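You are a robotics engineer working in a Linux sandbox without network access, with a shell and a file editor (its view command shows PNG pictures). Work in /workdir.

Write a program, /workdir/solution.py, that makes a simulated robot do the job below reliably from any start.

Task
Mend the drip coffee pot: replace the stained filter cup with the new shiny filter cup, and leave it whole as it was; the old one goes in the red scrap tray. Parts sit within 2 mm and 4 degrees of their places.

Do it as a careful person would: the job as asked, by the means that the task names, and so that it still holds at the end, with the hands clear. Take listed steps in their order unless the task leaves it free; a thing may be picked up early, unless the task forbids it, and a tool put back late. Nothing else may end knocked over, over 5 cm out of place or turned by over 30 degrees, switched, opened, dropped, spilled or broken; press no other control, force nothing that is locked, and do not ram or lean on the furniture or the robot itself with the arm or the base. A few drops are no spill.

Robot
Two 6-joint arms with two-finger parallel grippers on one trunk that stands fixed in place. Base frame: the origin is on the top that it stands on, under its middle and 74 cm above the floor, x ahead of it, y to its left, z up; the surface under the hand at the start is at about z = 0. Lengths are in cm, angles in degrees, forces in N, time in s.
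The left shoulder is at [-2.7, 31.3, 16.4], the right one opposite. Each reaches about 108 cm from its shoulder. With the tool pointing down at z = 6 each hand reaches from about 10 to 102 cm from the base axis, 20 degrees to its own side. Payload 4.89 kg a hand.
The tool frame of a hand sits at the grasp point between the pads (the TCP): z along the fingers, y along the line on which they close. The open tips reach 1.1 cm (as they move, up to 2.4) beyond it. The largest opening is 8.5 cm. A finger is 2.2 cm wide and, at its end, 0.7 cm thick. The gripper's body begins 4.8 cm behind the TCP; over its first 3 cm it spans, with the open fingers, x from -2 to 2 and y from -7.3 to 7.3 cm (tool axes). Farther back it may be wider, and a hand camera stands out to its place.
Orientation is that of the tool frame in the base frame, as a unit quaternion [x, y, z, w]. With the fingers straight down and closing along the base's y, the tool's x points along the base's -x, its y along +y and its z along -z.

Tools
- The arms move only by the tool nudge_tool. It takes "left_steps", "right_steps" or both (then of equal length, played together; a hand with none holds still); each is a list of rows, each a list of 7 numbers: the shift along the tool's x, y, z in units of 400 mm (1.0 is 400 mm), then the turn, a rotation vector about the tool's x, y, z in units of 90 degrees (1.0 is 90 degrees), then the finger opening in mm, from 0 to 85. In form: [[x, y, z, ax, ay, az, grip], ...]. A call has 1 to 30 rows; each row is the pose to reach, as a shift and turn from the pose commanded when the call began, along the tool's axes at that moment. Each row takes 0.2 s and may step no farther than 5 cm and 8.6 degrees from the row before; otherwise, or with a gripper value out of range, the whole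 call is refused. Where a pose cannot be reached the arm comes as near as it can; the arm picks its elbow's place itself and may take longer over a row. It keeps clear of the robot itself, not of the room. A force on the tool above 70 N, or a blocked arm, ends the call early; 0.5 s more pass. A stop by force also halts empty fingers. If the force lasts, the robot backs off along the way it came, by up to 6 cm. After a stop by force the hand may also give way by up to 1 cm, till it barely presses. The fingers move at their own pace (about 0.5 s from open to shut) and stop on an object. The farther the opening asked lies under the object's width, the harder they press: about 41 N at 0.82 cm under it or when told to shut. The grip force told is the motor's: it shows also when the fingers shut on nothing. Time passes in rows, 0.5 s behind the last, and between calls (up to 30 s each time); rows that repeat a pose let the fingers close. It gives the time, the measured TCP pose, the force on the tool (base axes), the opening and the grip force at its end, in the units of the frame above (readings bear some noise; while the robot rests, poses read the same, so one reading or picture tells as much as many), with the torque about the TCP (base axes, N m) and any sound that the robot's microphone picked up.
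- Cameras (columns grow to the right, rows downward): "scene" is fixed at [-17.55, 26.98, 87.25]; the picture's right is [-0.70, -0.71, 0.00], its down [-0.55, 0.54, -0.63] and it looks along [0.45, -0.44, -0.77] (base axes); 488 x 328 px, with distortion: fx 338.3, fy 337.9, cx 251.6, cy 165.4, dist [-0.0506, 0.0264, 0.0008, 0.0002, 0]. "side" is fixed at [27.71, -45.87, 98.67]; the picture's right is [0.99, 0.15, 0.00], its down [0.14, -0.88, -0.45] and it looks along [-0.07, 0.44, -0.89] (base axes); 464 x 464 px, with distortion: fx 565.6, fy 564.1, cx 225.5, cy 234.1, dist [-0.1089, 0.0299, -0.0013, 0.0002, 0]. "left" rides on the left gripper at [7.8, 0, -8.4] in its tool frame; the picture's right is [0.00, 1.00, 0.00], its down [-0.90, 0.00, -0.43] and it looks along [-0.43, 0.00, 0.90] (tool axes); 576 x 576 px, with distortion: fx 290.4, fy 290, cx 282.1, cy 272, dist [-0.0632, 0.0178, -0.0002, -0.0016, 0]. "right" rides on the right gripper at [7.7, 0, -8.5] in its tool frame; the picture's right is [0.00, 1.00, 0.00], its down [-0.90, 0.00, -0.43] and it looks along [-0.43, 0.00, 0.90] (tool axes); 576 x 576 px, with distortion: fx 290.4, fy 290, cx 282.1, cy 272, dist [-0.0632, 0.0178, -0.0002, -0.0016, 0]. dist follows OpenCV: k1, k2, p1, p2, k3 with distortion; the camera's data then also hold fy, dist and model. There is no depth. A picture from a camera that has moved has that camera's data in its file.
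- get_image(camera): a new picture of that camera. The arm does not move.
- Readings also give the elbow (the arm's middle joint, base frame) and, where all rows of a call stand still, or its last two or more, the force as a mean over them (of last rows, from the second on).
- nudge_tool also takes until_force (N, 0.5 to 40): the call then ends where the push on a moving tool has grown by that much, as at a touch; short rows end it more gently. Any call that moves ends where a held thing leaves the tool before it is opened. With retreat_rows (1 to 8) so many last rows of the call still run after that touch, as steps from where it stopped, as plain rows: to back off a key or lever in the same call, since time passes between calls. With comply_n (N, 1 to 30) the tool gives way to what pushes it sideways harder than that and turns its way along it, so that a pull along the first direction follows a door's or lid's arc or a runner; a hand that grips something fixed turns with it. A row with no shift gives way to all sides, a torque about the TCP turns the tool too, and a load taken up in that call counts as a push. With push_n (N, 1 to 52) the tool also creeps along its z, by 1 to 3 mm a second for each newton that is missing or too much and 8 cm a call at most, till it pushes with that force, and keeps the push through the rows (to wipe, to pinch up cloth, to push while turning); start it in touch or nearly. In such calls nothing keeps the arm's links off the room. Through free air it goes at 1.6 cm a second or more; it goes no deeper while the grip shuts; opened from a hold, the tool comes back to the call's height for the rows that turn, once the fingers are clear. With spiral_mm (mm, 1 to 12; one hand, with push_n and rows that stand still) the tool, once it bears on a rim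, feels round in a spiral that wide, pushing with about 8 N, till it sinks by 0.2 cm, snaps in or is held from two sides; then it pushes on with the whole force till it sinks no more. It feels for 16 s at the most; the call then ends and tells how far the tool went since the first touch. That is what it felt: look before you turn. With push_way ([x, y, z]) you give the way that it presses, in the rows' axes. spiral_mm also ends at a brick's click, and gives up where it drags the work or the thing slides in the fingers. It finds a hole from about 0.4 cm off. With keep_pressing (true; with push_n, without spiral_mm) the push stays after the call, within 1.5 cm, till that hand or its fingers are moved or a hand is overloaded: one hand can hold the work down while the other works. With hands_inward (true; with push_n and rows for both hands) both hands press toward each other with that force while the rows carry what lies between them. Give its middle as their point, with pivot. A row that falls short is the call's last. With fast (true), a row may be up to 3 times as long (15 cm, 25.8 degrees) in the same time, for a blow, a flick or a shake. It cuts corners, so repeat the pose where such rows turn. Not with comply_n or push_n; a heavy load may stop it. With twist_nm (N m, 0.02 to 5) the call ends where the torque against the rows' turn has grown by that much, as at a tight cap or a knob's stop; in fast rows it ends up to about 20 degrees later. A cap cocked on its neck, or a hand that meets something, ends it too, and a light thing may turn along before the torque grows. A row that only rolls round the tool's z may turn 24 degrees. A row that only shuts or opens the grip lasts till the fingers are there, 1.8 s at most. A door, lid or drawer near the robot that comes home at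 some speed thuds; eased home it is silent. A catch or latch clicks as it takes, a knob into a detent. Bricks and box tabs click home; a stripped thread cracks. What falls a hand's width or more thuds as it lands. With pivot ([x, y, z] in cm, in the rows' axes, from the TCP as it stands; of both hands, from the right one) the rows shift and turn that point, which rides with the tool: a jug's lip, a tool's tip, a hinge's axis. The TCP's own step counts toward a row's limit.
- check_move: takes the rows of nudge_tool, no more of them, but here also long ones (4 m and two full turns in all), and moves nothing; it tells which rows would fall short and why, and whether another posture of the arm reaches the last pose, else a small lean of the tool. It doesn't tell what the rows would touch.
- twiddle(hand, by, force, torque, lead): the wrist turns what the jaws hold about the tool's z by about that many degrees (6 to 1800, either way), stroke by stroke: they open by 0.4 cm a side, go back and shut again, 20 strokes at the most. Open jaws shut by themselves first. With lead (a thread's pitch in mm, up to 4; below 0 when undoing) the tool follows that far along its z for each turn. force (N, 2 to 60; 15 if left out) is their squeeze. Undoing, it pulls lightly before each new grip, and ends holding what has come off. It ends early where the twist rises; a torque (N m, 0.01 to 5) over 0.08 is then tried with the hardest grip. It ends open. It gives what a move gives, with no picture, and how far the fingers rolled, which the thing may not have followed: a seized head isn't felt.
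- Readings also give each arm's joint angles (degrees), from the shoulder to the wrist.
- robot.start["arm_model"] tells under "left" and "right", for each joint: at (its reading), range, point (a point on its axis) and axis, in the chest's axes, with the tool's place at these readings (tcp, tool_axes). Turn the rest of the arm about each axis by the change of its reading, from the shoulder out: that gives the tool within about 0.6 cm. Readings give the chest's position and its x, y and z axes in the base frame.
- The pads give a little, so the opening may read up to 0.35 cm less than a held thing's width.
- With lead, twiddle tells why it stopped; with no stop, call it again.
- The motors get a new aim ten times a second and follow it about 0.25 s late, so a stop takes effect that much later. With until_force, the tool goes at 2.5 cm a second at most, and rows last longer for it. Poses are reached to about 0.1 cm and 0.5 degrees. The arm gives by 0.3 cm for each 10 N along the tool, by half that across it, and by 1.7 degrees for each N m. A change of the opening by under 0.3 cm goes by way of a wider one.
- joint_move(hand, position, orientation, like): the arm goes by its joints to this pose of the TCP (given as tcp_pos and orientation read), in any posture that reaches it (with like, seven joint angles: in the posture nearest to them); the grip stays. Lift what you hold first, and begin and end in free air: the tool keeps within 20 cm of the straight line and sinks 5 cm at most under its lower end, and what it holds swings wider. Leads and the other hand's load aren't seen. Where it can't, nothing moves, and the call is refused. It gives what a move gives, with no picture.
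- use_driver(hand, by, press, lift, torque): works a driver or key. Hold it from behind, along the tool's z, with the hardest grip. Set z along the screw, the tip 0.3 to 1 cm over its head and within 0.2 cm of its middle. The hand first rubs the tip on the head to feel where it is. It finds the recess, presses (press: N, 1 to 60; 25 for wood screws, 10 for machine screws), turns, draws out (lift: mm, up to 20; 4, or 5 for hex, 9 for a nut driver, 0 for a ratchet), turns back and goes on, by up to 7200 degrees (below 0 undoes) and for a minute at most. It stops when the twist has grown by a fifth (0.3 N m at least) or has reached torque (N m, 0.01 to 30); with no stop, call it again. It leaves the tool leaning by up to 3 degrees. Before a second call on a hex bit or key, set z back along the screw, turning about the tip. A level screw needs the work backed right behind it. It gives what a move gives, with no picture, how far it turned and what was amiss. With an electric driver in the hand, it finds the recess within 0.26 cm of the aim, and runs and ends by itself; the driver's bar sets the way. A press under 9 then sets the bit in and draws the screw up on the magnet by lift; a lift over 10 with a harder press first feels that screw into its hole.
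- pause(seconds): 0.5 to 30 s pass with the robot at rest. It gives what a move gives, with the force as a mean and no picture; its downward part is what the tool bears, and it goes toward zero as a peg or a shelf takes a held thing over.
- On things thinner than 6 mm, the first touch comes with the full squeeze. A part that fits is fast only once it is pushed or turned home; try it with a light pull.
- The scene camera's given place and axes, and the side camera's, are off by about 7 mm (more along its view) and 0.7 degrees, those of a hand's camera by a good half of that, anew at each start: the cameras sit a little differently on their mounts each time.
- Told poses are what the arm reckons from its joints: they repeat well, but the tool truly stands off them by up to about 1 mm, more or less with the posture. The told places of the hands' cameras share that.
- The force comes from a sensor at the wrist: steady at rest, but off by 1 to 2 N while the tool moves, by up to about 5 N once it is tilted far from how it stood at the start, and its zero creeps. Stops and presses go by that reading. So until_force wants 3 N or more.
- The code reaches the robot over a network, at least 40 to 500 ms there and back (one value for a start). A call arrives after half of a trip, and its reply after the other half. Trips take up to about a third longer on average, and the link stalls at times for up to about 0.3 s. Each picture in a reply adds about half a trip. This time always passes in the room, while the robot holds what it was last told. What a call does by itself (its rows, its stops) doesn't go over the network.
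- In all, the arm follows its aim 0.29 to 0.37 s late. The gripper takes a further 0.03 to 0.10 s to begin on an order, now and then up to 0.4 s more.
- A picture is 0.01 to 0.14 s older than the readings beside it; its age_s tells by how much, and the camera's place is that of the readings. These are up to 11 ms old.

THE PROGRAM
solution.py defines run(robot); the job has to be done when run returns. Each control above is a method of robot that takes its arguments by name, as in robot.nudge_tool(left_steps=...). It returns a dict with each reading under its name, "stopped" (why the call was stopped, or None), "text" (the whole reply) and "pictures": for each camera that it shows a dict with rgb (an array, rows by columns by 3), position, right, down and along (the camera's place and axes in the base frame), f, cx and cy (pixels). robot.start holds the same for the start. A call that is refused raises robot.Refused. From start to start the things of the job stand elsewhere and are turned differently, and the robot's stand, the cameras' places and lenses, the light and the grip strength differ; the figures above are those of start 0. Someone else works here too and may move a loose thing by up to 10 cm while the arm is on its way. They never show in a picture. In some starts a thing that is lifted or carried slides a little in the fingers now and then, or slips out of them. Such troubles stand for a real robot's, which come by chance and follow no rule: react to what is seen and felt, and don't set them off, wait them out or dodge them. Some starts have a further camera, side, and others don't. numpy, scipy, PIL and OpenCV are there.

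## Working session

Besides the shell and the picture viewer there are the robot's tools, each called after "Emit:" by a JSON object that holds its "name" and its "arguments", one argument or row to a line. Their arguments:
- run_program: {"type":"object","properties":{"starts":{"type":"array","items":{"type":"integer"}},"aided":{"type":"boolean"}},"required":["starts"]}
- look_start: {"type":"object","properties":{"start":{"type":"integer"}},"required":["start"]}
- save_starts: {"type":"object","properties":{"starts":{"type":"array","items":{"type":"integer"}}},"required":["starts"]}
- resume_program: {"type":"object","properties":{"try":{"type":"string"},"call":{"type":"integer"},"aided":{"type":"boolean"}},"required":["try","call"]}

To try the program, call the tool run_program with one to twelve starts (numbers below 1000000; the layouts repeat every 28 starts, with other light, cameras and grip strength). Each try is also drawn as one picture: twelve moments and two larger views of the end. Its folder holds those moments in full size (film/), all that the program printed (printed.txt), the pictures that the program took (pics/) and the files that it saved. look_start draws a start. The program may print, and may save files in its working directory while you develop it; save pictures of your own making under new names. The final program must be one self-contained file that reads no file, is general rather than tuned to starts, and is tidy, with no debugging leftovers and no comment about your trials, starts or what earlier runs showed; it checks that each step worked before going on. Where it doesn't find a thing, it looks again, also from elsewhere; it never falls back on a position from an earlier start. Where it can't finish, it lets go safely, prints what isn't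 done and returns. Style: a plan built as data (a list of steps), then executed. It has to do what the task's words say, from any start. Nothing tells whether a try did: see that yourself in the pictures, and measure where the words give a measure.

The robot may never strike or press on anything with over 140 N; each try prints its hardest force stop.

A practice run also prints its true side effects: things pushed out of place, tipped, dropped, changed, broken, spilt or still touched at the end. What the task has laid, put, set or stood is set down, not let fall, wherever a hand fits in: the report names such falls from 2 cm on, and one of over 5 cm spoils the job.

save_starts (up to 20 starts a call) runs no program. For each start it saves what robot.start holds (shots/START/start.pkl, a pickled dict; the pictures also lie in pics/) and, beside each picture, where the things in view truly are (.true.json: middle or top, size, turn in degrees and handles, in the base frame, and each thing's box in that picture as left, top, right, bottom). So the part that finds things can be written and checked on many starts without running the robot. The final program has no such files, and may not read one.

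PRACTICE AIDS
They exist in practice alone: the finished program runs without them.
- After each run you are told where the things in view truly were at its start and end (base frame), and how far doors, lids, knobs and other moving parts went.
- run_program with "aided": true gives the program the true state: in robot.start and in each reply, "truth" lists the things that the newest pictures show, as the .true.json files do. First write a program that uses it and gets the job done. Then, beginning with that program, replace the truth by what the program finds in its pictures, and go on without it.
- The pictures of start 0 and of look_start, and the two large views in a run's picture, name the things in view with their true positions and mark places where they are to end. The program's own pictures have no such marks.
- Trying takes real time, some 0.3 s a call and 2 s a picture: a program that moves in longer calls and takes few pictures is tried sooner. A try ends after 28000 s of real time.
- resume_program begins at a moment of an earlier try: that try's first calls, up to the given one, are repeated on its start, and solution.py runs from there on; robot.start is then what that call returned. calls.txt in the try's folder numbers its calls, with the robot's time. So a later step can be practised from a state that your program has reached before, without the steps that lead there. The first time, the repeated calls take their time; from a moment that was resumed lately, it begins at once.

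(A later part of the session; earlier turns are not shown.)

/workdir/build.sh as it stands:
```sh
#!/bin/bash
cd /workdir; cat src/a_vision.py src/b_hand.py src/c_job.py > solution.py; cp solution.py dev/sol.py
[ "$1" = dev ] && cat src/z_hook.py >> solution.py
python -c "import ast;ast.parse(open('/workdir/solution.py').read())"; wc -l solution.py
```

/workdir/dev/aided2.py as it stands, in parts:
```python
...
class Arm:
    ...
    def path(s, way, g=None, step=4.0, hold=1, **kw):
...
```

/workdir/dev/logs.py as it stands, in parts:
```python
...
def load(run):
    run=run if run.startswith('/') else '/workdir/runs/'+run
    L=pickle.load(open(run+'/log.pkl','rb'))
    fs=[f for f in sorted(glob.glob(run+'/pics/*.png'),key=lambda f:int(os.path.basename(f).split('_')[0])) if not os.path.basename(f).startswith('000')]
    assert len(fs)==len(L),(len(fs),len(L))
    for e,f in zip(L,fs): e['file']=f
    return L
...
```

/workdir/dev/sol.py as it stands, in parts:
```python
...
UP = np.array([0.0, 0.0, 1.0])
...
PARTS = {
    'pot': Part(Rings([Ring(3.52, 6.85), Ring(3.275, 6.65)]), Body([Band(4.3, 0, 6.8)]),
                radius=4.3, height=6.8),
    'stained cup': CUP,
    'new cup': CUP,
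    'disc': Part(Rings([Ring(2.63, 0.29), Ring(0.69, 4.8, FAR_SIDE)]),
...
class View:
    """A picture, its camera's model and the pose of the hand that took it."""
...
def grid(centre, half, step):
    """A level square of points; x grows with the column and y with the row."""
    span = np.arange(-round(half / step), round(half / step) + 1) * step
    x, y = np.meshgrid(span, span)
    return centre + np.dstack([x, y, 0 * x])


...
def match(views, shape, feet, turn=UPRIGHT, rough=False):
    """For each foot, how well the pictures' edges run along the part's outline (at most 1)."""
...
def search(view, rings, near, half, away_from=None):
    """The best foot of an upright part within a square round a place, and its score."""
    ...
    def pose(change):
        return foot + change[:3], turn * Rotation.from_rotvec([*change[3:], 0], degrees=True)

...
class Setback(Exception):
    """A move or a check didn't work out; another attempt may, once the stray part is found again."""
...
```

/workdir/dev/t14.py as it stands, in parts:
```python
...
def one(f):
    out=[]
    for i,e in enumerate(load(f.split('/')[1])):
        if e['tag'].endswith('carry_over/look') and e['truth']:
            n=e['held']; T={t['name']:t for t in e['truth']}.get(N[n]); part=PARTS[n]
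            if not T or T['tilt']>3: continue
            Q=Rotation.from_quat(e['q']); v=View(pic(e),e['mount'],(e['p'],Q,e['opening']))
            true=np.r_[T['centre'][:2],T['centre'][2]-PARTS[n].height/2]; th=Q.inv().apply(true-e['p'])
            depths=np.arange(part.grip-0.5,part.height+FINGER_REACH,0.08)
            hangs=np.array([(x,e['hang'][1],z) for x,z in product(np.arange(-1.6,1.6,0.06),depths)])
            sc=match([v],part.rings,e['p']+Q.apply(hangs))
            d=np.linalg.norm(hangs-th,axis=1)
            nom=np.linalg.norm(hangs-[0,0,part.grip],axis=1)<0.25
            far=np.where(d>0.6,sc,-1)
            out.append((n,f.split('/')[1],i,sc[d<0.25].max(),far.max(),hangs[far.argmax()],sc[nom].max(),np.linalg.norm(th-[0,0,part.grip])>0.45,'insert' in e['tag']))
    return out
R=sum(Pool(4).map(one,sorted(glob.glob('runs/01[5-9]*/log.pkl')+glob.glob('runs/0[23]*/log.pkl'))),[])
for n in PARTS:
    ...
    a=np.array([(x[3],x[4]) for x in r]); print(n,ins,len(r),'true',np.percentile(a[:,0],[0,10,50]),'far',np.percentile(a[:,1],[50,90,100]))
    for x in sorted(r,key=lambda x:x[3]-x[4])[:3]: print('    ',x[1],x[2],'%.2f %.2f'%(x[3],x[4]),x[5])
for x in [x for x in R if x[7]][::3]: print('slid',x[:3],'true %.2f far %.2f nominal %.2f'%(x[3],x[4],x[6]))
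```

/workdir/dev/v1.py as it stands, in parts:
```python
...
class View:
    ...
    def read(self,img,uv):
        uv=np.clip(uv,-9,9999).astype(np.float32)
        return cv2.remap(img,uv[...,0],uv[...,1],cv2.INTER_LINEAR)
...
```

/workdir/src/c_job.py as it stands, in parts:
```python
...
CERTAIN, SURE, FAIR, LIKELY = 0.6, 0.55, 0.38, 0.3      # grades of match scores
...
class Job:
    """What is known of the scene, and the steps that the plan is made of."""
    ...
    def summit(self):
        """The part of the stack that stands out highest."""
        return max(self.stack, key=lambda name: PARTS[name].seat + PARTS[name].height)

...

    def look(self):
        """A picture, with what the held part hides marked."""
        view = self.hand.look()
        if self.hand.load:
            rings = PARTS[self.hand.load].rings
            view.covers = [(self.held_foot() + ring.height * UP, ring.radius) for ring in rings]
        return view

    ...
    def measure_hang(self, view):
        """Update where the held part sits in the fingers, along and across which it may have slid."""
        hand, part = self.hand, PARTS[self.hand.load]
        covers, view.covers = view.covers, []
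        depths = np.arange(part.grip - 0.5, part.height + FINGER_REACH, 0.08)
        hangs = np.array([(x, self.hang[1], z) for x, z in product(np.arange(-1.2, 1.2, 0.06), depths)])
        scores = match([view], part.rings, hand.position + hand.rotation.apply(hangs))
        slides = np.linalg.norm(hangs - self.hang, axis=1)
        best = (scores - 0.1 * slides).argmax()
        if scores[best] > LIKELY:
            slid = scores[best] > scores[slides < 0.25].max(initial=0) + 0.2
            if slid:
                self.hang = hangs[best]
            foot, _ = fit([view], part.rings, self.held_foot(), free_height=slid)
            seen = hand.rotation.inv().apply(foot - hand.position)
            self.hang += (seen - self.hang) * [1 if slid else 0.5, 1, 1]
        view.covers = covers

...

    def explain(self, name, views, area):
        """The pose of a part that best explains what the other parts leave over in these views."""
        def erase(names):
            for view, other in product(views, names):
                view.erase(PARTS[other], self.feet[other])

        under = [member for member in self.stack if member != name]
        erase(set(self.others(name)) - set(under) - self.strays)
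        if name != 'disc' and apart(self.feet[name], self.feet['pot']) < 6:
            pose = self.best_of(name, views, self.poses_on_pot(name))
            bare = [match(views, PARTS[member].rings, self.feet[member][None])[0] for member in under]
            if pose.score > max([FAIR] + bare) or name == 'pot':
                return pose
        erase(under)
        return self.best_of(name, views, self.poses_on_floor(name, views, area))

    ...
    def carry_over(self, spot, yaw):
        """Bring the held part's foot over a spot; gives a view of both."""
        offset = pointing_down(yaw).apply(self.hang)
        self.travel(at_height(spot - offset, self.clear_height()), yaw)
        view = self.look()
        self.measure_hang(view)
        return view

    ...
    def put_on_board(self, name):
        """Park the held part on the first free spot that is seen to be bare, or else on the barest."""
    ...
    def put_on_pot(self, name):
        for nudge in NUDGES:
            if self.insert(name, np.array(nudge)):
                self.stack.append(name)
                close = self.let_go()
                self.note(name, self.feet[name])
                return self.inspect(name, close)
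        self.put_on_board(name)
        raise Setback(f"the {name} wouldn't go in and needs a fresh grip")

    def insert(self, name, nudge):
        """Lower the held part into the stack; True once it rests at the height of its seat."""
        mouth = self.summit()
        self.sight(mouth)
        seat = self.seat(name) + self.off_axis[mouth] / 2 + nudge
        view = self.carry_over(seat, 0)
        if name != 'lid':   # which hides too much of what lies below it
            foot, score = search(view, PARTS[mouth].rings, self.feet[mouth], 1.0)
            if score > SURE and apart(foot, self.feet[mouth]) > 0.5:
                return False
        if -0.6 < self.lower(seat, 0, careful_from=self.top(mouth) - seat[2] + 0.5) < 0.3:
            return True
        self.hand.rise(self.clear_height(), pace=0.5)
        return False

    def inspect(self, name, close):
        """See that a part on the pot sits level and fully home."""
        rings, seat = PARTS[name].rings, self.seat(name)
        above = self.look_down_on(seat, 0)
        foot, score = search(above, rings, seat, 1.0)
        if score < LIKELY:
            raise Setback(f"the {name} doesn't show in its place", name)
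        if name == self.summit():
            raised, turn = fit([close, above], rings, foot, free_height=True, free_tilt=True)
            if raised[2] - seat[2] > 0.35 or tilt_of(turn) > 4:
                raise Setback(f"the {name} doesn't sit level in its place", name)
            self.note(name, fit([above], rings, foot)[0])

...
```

View /workdir/pics/tA.png

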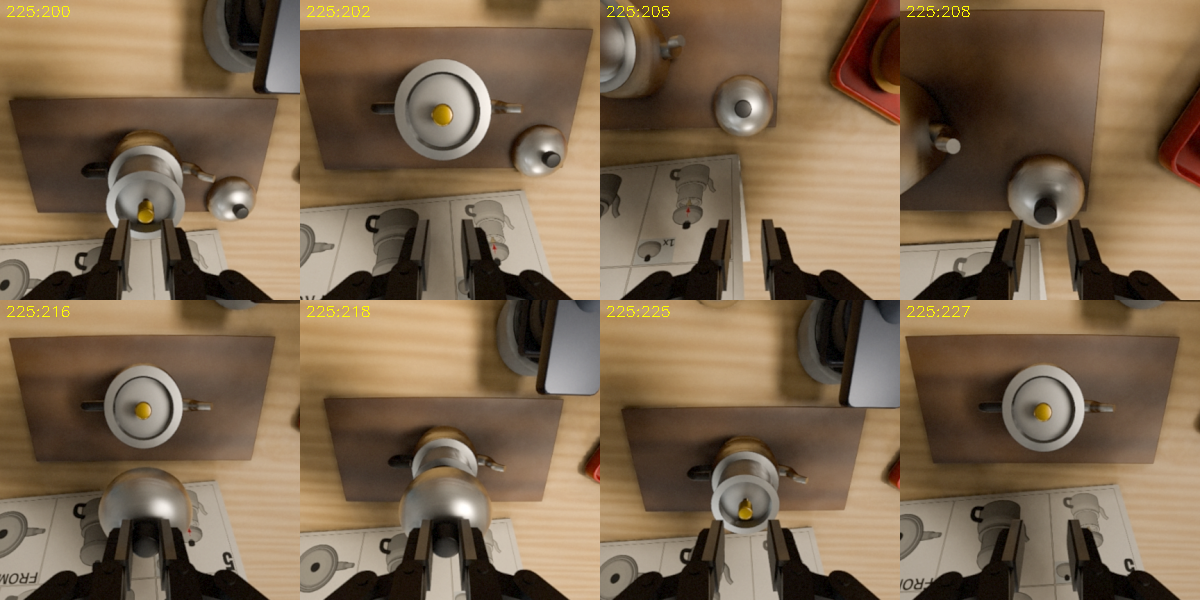

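```bash
cd /workdir; ./build.sh dev; cat > dev/t15.py <<'E'
import sys,glob,os; sys.path[:0]=['dev']
from sol import *; from logs import *; from t8 import N
from multiprocessing import Pool
np.set_printoptions(precision=2,suppress=True,linewidth=200)
ORDER=['pot','new cup','disc','dish','lid']
def one(f):
    out=[]; run=f.split('/')[1]; L=load(run)
    for i,e in enumerate(L):
        t=e['tag']
        if 'put_on_pot/inspect' in t: n=e['stack'][-1]; present=True
        elif 'insert/sight' in t: n=e['held']; present=False
        else: continue
        if (run,n,present)==('037_start225','lid',True): present=False
        Q=Rotation.from_quat(e['q']); v=View(pic(e),e['mount'],(e['p'],Q,e['opening']))
        seat=e['feet']['pot']+PARTS[n].seat*UP
        foot,s=search(v,PARTS[n].rings,seat,1.0)
        under=max(ORDER[:ORDER.index(n)],key=lambda k:PARTS[k].seat+PARTS[k].height)
        b=search(v,PARTS[under].rings,e['feet'][under],0.3)[1]
        out.append((n,present,s,b,run,i))
    return out
R=sum(Pool(2).map(one,sorted(glob.glob('runs/01[5-9]*/log.pkl')+glob.glob('runs/0[23]*/log.pkl'))),[])
for n in ORDER[1:]:
  for p in (True,False):
    r=[x for x in R if x[0]==n and x[1]==p]; a=np.array([x[2:4] for x in r])
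    print(n,p,len(r),'score',np.percentile(a[:,0],[0,3,50,97,100]),'bare',np.percentile(a[:,1],[0,3,50,97,100]),'diff',np.percentile(a[:,0]-a[:,1],[0,3,50,97,100]))
    for x in sorted(r,key=lambda x:x[2]*(1 if p else -1))[:2]: print('     ',x[4:],'%.2f %.2f'%x[2:4])
E
time python dev/t15.py; sed -i 's/arange(-1.6,1.6/arange(-1.2,1.2/; s/Pool(4)/Pool(2)/' dev/t14.py; python dev/t14.py | grep -v "030_start25"
```

```text
1472 solution.py
new cup True 86 score [0.81 0.82 0.92 0.94 0.95] bare [0.15 0.17 0.28 0.35 0.38] diff [0.51 0.54 0.63 0.75 0.76]
      ('030_start18', 32) 0.81 0.29
      ('035_start209', 34) 0.81 0.18
new cup False 89 score [0.09 0.32 0.37 0.44 0.49] bare [0.11 0.86 0.92 0.95 0.96] diff [-0.61 -0.6  -0.54 -0.46 -0.02]
      ('035_start207', 29) 0.49 0.93
      ('032_start27', 29) 0.45 0.92
disc True 83 score [0.4  0.41 0.64 0.76 0.79] bare [0.61 0.66 0.79 0.87 0.87] diff [-0.36 -0.33 -0.17 -0.04  0.01]
      ('015_start49', 31) 0.40 0.73
      ('021_start55', 43) 0.41 0.71
disc False 62 score [0.45 0.46 0.51 0.65 0.66] bare [0.81 0.83 0.91 0.94 0.94] diff [-0.48 -0.47 -0.4  -0.19 -0.16]
      ('032_start18', 35) 0.66 0.84
      ('021_start64', 46) 0.65 0.81
dish True 79 score [0.72 0.74 0.9  0.95 0.96] bare [0.35 0.36 0.42 0.48 0.48] diff [0.3  0.35 0.47 0.53 0.55]
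      ('021_start55', 69) 0.72 0.35
      ('021_start56', 68) 0.73 0.39
dish False 71 score [0.33 0.35 0.42 0.5  0.53] bare [0.66 0.72 0.83 0.89 0.89] diff [-0.48 -0.47 -0.39 -0.27 -0.24]
      ('034_start121', 54) 0.53 0.83
      ('018_start49', 35) 0.53 0.80
lid True 76 score [0.67 0.73 0.81 0.87 0.88] bare [0.22 0.24 0.36 0.43 0.45] diff [0.35 0.39 0.48 0.56 0.59]
      ('021_start64', 65) 0.67 0.28
      ('022_start69', 62) 0.72 0.27
lid False 62 score [0.31 0.33 0.37 0.45 0.49] bare [0.78 0.81 0.93 0.95 0.96] diff [-0.61 -0.6  -0.53 -0.42 -0.41]
      ('021_start56', 72) 0.49 0.90
      ('035_start208', 47) 0.45 0.93
stained cup 0 61 true [0.55 0.7  0.77] far [0.42 0.47 0.55]
     015_start51 19 0.55 0.45 [-0.12  0.    5.12]
     032_start0 24 0.66 0.45 [-0.18 -0.12  4.96]
     015_start50 19 0.67 0.44 [-0.12  0.    5.12]
new cup 1 60 true [0.47 0.57 0.7 ] far [0.39 0.46 0.52]
     015_start42 24 0.49 0.36 [0.06 0.   4.  ]
     015_start50 24 0.47 0.33 [-1.14  0.    5.84]
     037_start225 35 0.48 0.34 [-1.08  0.02  5.76]
disc 0 65 true [0.64 0.72 0.8 ] far [0.59 0.68 0.74]
     035_start212 19 0.79 0.71 [-0.18  0.05  6.12]
     032_start24 19 0.75 0.65 [ 0.3  -0.07  5.  ]
     037_start232 21 0.82 0.72 [-0.42 -0.07  6.04]
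disc 1 59 true [0.53 0.62 0.7 ] far [0.53 0.58 0.63]
     015_start50 30 0.56 0.54 [0.6  0.   6.36]
     015_start44 30 0.57 0.53 [-0.12  0.    6.04]
     015_start42 30 0.60 0.55 [0.72 0.   5.8 ]
dish 0 69 true [0.59 0.69 0.78] far [0.54 0.61 0.7 ]
     015_start51 12 0.59 0.48 [-1.2   0.    4.48]
     015_start41 12 0.81 0.68 [-1.2   0.    4.48]
     015_start44 12 0.77 0.64 [-1.2  0.   4.4]
dish 1 63 true [0.51 0.66 0.72] far [0.51 0.59 0.63]
     021_start57 68 0.66 0.62 [-1.2   0.11  4.64]
     037_start243 47 0.75 0.63 [-1.2  -0.06  4.48]
     035_start209 44 0.66 0.53 [-1.2  -0.04  4.64]
lid 0 71 true [0.65 0.71 0.79] far [0.62 0.74 0.76]
     021_start59 36 0.65 0.76 [-0.48 -0.02  5.84]
     020_start59 33 0.71 0.73 [-0.6   0.01  5.84]
     015_start45 9 0.74 0.74 [-0.54  0.    5.92]
lid 1 61 true [0.49 0.65 0.72] far [0.67 0.72 0.78]
     037_start225 53 0.49 0.69 [-1.2   0.    6.48]
     015_start50 46 0.53 0.66 [-1.14  0.    6.56]
     015_start43 44 0.60 0.69 [-1.14  0.    6.48]
slid ('disc', '034_start121', 40) true 0.84 far 0.71 nominal -0.03
slid ('dish', '035_start213', 42) true 0.68 far 0.46 nominal 0.58
slid ('dish', '035_start213', 47) true 0.69 far 0.57 nominal 0.61
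real	0m39.087s
user	1m6.741s
sys	0m4.335s
```

```bash
cd /workdir; python - <<'E'
p='src/c_job.py'; s=open(p).read()
def rep(a,b):
    global s
    assert s.count(a)==1,a
    s=s.replace(a,b)
rep('''        best = (scores - 0.1 * slides).argmax()
        if scores[best] > LIKELY:
            slid = scores[best] > scores[slides < 0.25].max(initial=0) + 0.2
''','''        best, unmoved = (scores - 0.1 * slides).argmax(), scores[slides < 0.25].max(initial=0)
        if scores[best] > LIKELY:
            slid = unmoved < min(FAIR, scores[best] - 0.2)
''')
rep('''    def look(self):
        """A picture, with what the held part hides marked."""''','''    def has_slid(self):
        return np.linalg.norm(self.hang - [0, 0, PARTS[self.hand.load].grip]) > 0.5

    def look(self):
        """A picture, with what the held part hides marked."""''')
rep('''                return self.inspect(name, close)
        self.put_on_board(name)
        raise Setback(f"the {name} wouldn't go in and needs a fresh grip")
''','''                return self.inspect(name, close)
            if self.has_slid():
                break
        self.put_on_board(name)
        raise Setback(f'the {name} has been set down for a fresh grip')
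''')
rep('''        view = self.carry_over(seat, 0)
        if name != 'lid':''','''        view = self.carry_over(seat, 0)
        if self.has_slid():
            return False
        if name != 'lid':''')
rep('''        if name == self.summit():
            raised, turn''','''        if name == self.summit():
            if score < self.bare_score(name, [above]):
                raise Setback(f'the pot shows without the {name}', name)
            raised, turn''')
rep('''            bare = [match(views, PARTS[member].rings, self.feet[member][None])[0] for member in under]
            if pose.score > max([FAIR] + bare) or name == 'pot':
''','''            if name == 'pot' or pose.score > max(FAIR, self.bare_score(name, views)):
''')
rep('''    def explain(self, name, views, area):''','''    def bare_score(self, name, views):
        """How plainly the views show any other part of the stack, which this part would cover."""
        return max(match(views, PARTS[member].rings, grid(self.feet[member], 0.16, 0.08).reshape(-1, 3)).max()
                   for member in self.stack if member != name)

    def explain(self, name, views, area):''')
open(p,'w').write(s)
E
./build.sh dev; python - <<'E'
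import re
s=open('/workdir/dev/t15.py').read()
s=s.replace("b=search(v,PARTS[under].rings,e['feet'][under],0.3)[1]","j=Job.__new__(Job); j.feet=e['feet']; j.stack=e['stack']; b=j.bare_score(n,[v])")
open('/workdir/dev/t15.py','w').write(s)
E
python dev/t15.py | grep -v "^   "; python dev/t13.py | grep -v -E "lid was \[[^]]*5.6 *\] now \[[^]]*5\.(6|59) *\]" | awk '!/030_start25/ || NR%12==0' | grep -v "here pct"
```

```text
1485 solution.py
new cup True 86 score [0.81 0.82 0.92 0.94 0.95] bare [0.11 0.13 0.19 0.29 0.3 ] diff [0.56 0.58 0.71 0.81 0.81]
new cup False 89 score [0.09 0.32 0.37 0.44 0.49] bare [0.06 0.87 0.92 0.95 0.96] diff [-0.61 -0.6  -0.54 -0.46  0.03]
disc True 83 score [0.4  0.41 0.64 0.76 0.79] bare [0.61 0.66 0.79 0.87 0.87] diff [-0.36 -0.33 -0.17 -0.04  0.01]
disc False 62 score [0.45 0.46 0.51 0.65 0.66] bare [0.81 0.83 0.91 0.94 0.94] diff [-0.48 -0.47 -0.4  -0.19 -0.16]
dish True 79 score [0.72 0.74 0.9  0.95 0.96] bare [0.35 0.36 0.59 0.75 0.87] diff [0.07 0.18 0.3  0.42 0.44]
dish False 71 score [0.33 0.35 0.42 0.5  0.53] bare [0.66 0.72 0.83 0.89 0.89] diff [-0.48 -0.47 -0.4  -0.27 -0.24]
lid True 76 score [0.67 0.73 0.81 0.87 0.88] bare [0.19 0.22 0.33 0.37 0.37] diff [0.34 0.38 0.49 0.59 0.63]
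lid False 62 score [0.31 0.33 0.37 0.45 0.49] bare [0.64 0.8  0.93 0.95 0.96] diff [-0.61 -0.6  -0.53 -0.42 -0.15]
015_start46 38 dish was [0.05 0.03 3.29] now [0.11 0.05 3.29] true [ 0.05 -0.06  3.23] tilt 10 err [-0.06  0.11 -0.06]
015_start46 40 dish was [0.17 0.05 3.29] now [0.18 0.07 3.29] true [0.03 0.03 3.28] tilt 11 err [-0.15  0.04 -0.01]
015_start46 42 dish was [0.19 0.07 3.29] now [0.18 0.1  3.3 ] true [ 0.04 -0.02  3.21] tilt 11 err [-0.14  0.13 -0.09]
015_start46 44 dish was [0.17 0.1  3.3 ] now [0.18 0.07 3.3 ] true [ 0.02 -0.02  3.31] tilt 11 err [-0.16  0.09  0.01]
015_start46 45 dish was [0.19 0.07 3.3 ] now [0.2  0.05 3.3 ] true [ 0.04 -0.03  3.25] tilt 11 err [-0.16  0.08 -0.05]
030_start22 11 lid was [ 0.01 -0.04  5.35] now [ 0.03 -0.03  5.35] true [ 0.06 -0.01  5.1 ] tilt 0 err [ 0.03 -0.02 -0.25]
030_start25 45 new cup was [0.01 0.   4.57] now [ 0.12 -0.01  6.99] true [0.04 0.04 6.98] tilt 1 err [-0.08 -0.05 -0.01]
030_start25 69 new cup was [0.01 0.   4.57] now [ 0.15 -0.02  7.05] true [0.07 0.06 7.09] tilt 0 err [-0.08 -0.09  0.04]
034_start121 36 disc was [0.08 0.03 7.26] now [0.74 0.   6.29] true [ 0.71 -0.06  6.39] tilt 0 err [-0.03  0.06  0.1 ]
034_start121 38 disc was [0.08 0.03 7.26] now [0.04 0.   7.26] true [0.77 0.02 6.67] tilt 0 err [ 0.73 -0.02 -0.59]
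034_start121 40 disc was [0.08 0.03 7.26] now [ 0.11 -0.06  7.26] true [ 0.74 -0.02  6.68] tilt 0 err [ 0.63 -0.04 -0.58]
034_start121 41 disc was [0.08 0.03 7.26] now [0.15 0.03 7.26] true [ 0.73 -0.01  6.71] tilt 0 err [ 0.58  0.04 -0.55]
034_start121 42 disc was [0.08 0.03 7.26] now [0.13 0.03 7.26] true [ 0.77 -0.01  6.69] tilt 1 err [ 0.63  0.04 -0.58]
035_start207 19 disc was [-0.01  0.03  6.22] now [0.05 0.09 6.22] true [-0.06  0.01  5.49] tilt 0 err [-0.11  0.07 -0.73]
035_start213 42 dish was [ 0.18 -0.06  3.81] now [ 0.11 -0.01  3.81] true [ 0.05 -0.02  3.75] tilt 0 err [-0.06  0.01 -0.06]
035_start213 44 dish was [ 0.18 -0.06  3.81] now [ 0.09 -0.03  3.81] true [0.02 0.03 3.82] tilt 0 err [-0.07 -0.06  0.01]
035_start213 46 dish was [ 0.18 -0.06  3.81] now [ 0.1  -0.    3.81] true [ 0.04 -0.02  3.78] tilt 0 err [-0.06  0.02 -0.02]
035_start213 47 dish was [ 0.18 -0.06  3.81] now [ 0.1  -0.02  3.81] true [ 0.04 -0.03  3.81] tilt 2 err [-0.05  0.03  0.  ]
035_start215 46 dish was [-0.02 -0.06  3.26] now [-0.02 -0.06  3.26] true [0.04 0.01 3.19] tilt 4 err [ 0.06 -0.07 -0.07]
035_start215 47 dish was [-0.02 -0.06  3.26] now [-0.02 -0.06  3.26] true [0.1  0.02 3.27] tilt 5 err [ 0.12 -0.08  0.01]
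lid 132 max err [0.19 0.16 0.31]
dish 132 max err [0.19 0.16 0.12]
disc 124 max err [0.18 0.16 0.73]
stained cup 61 max err [0.15 0.15 0.1 ]
new cup 60 max err [0.17 0.17 0.07]
```

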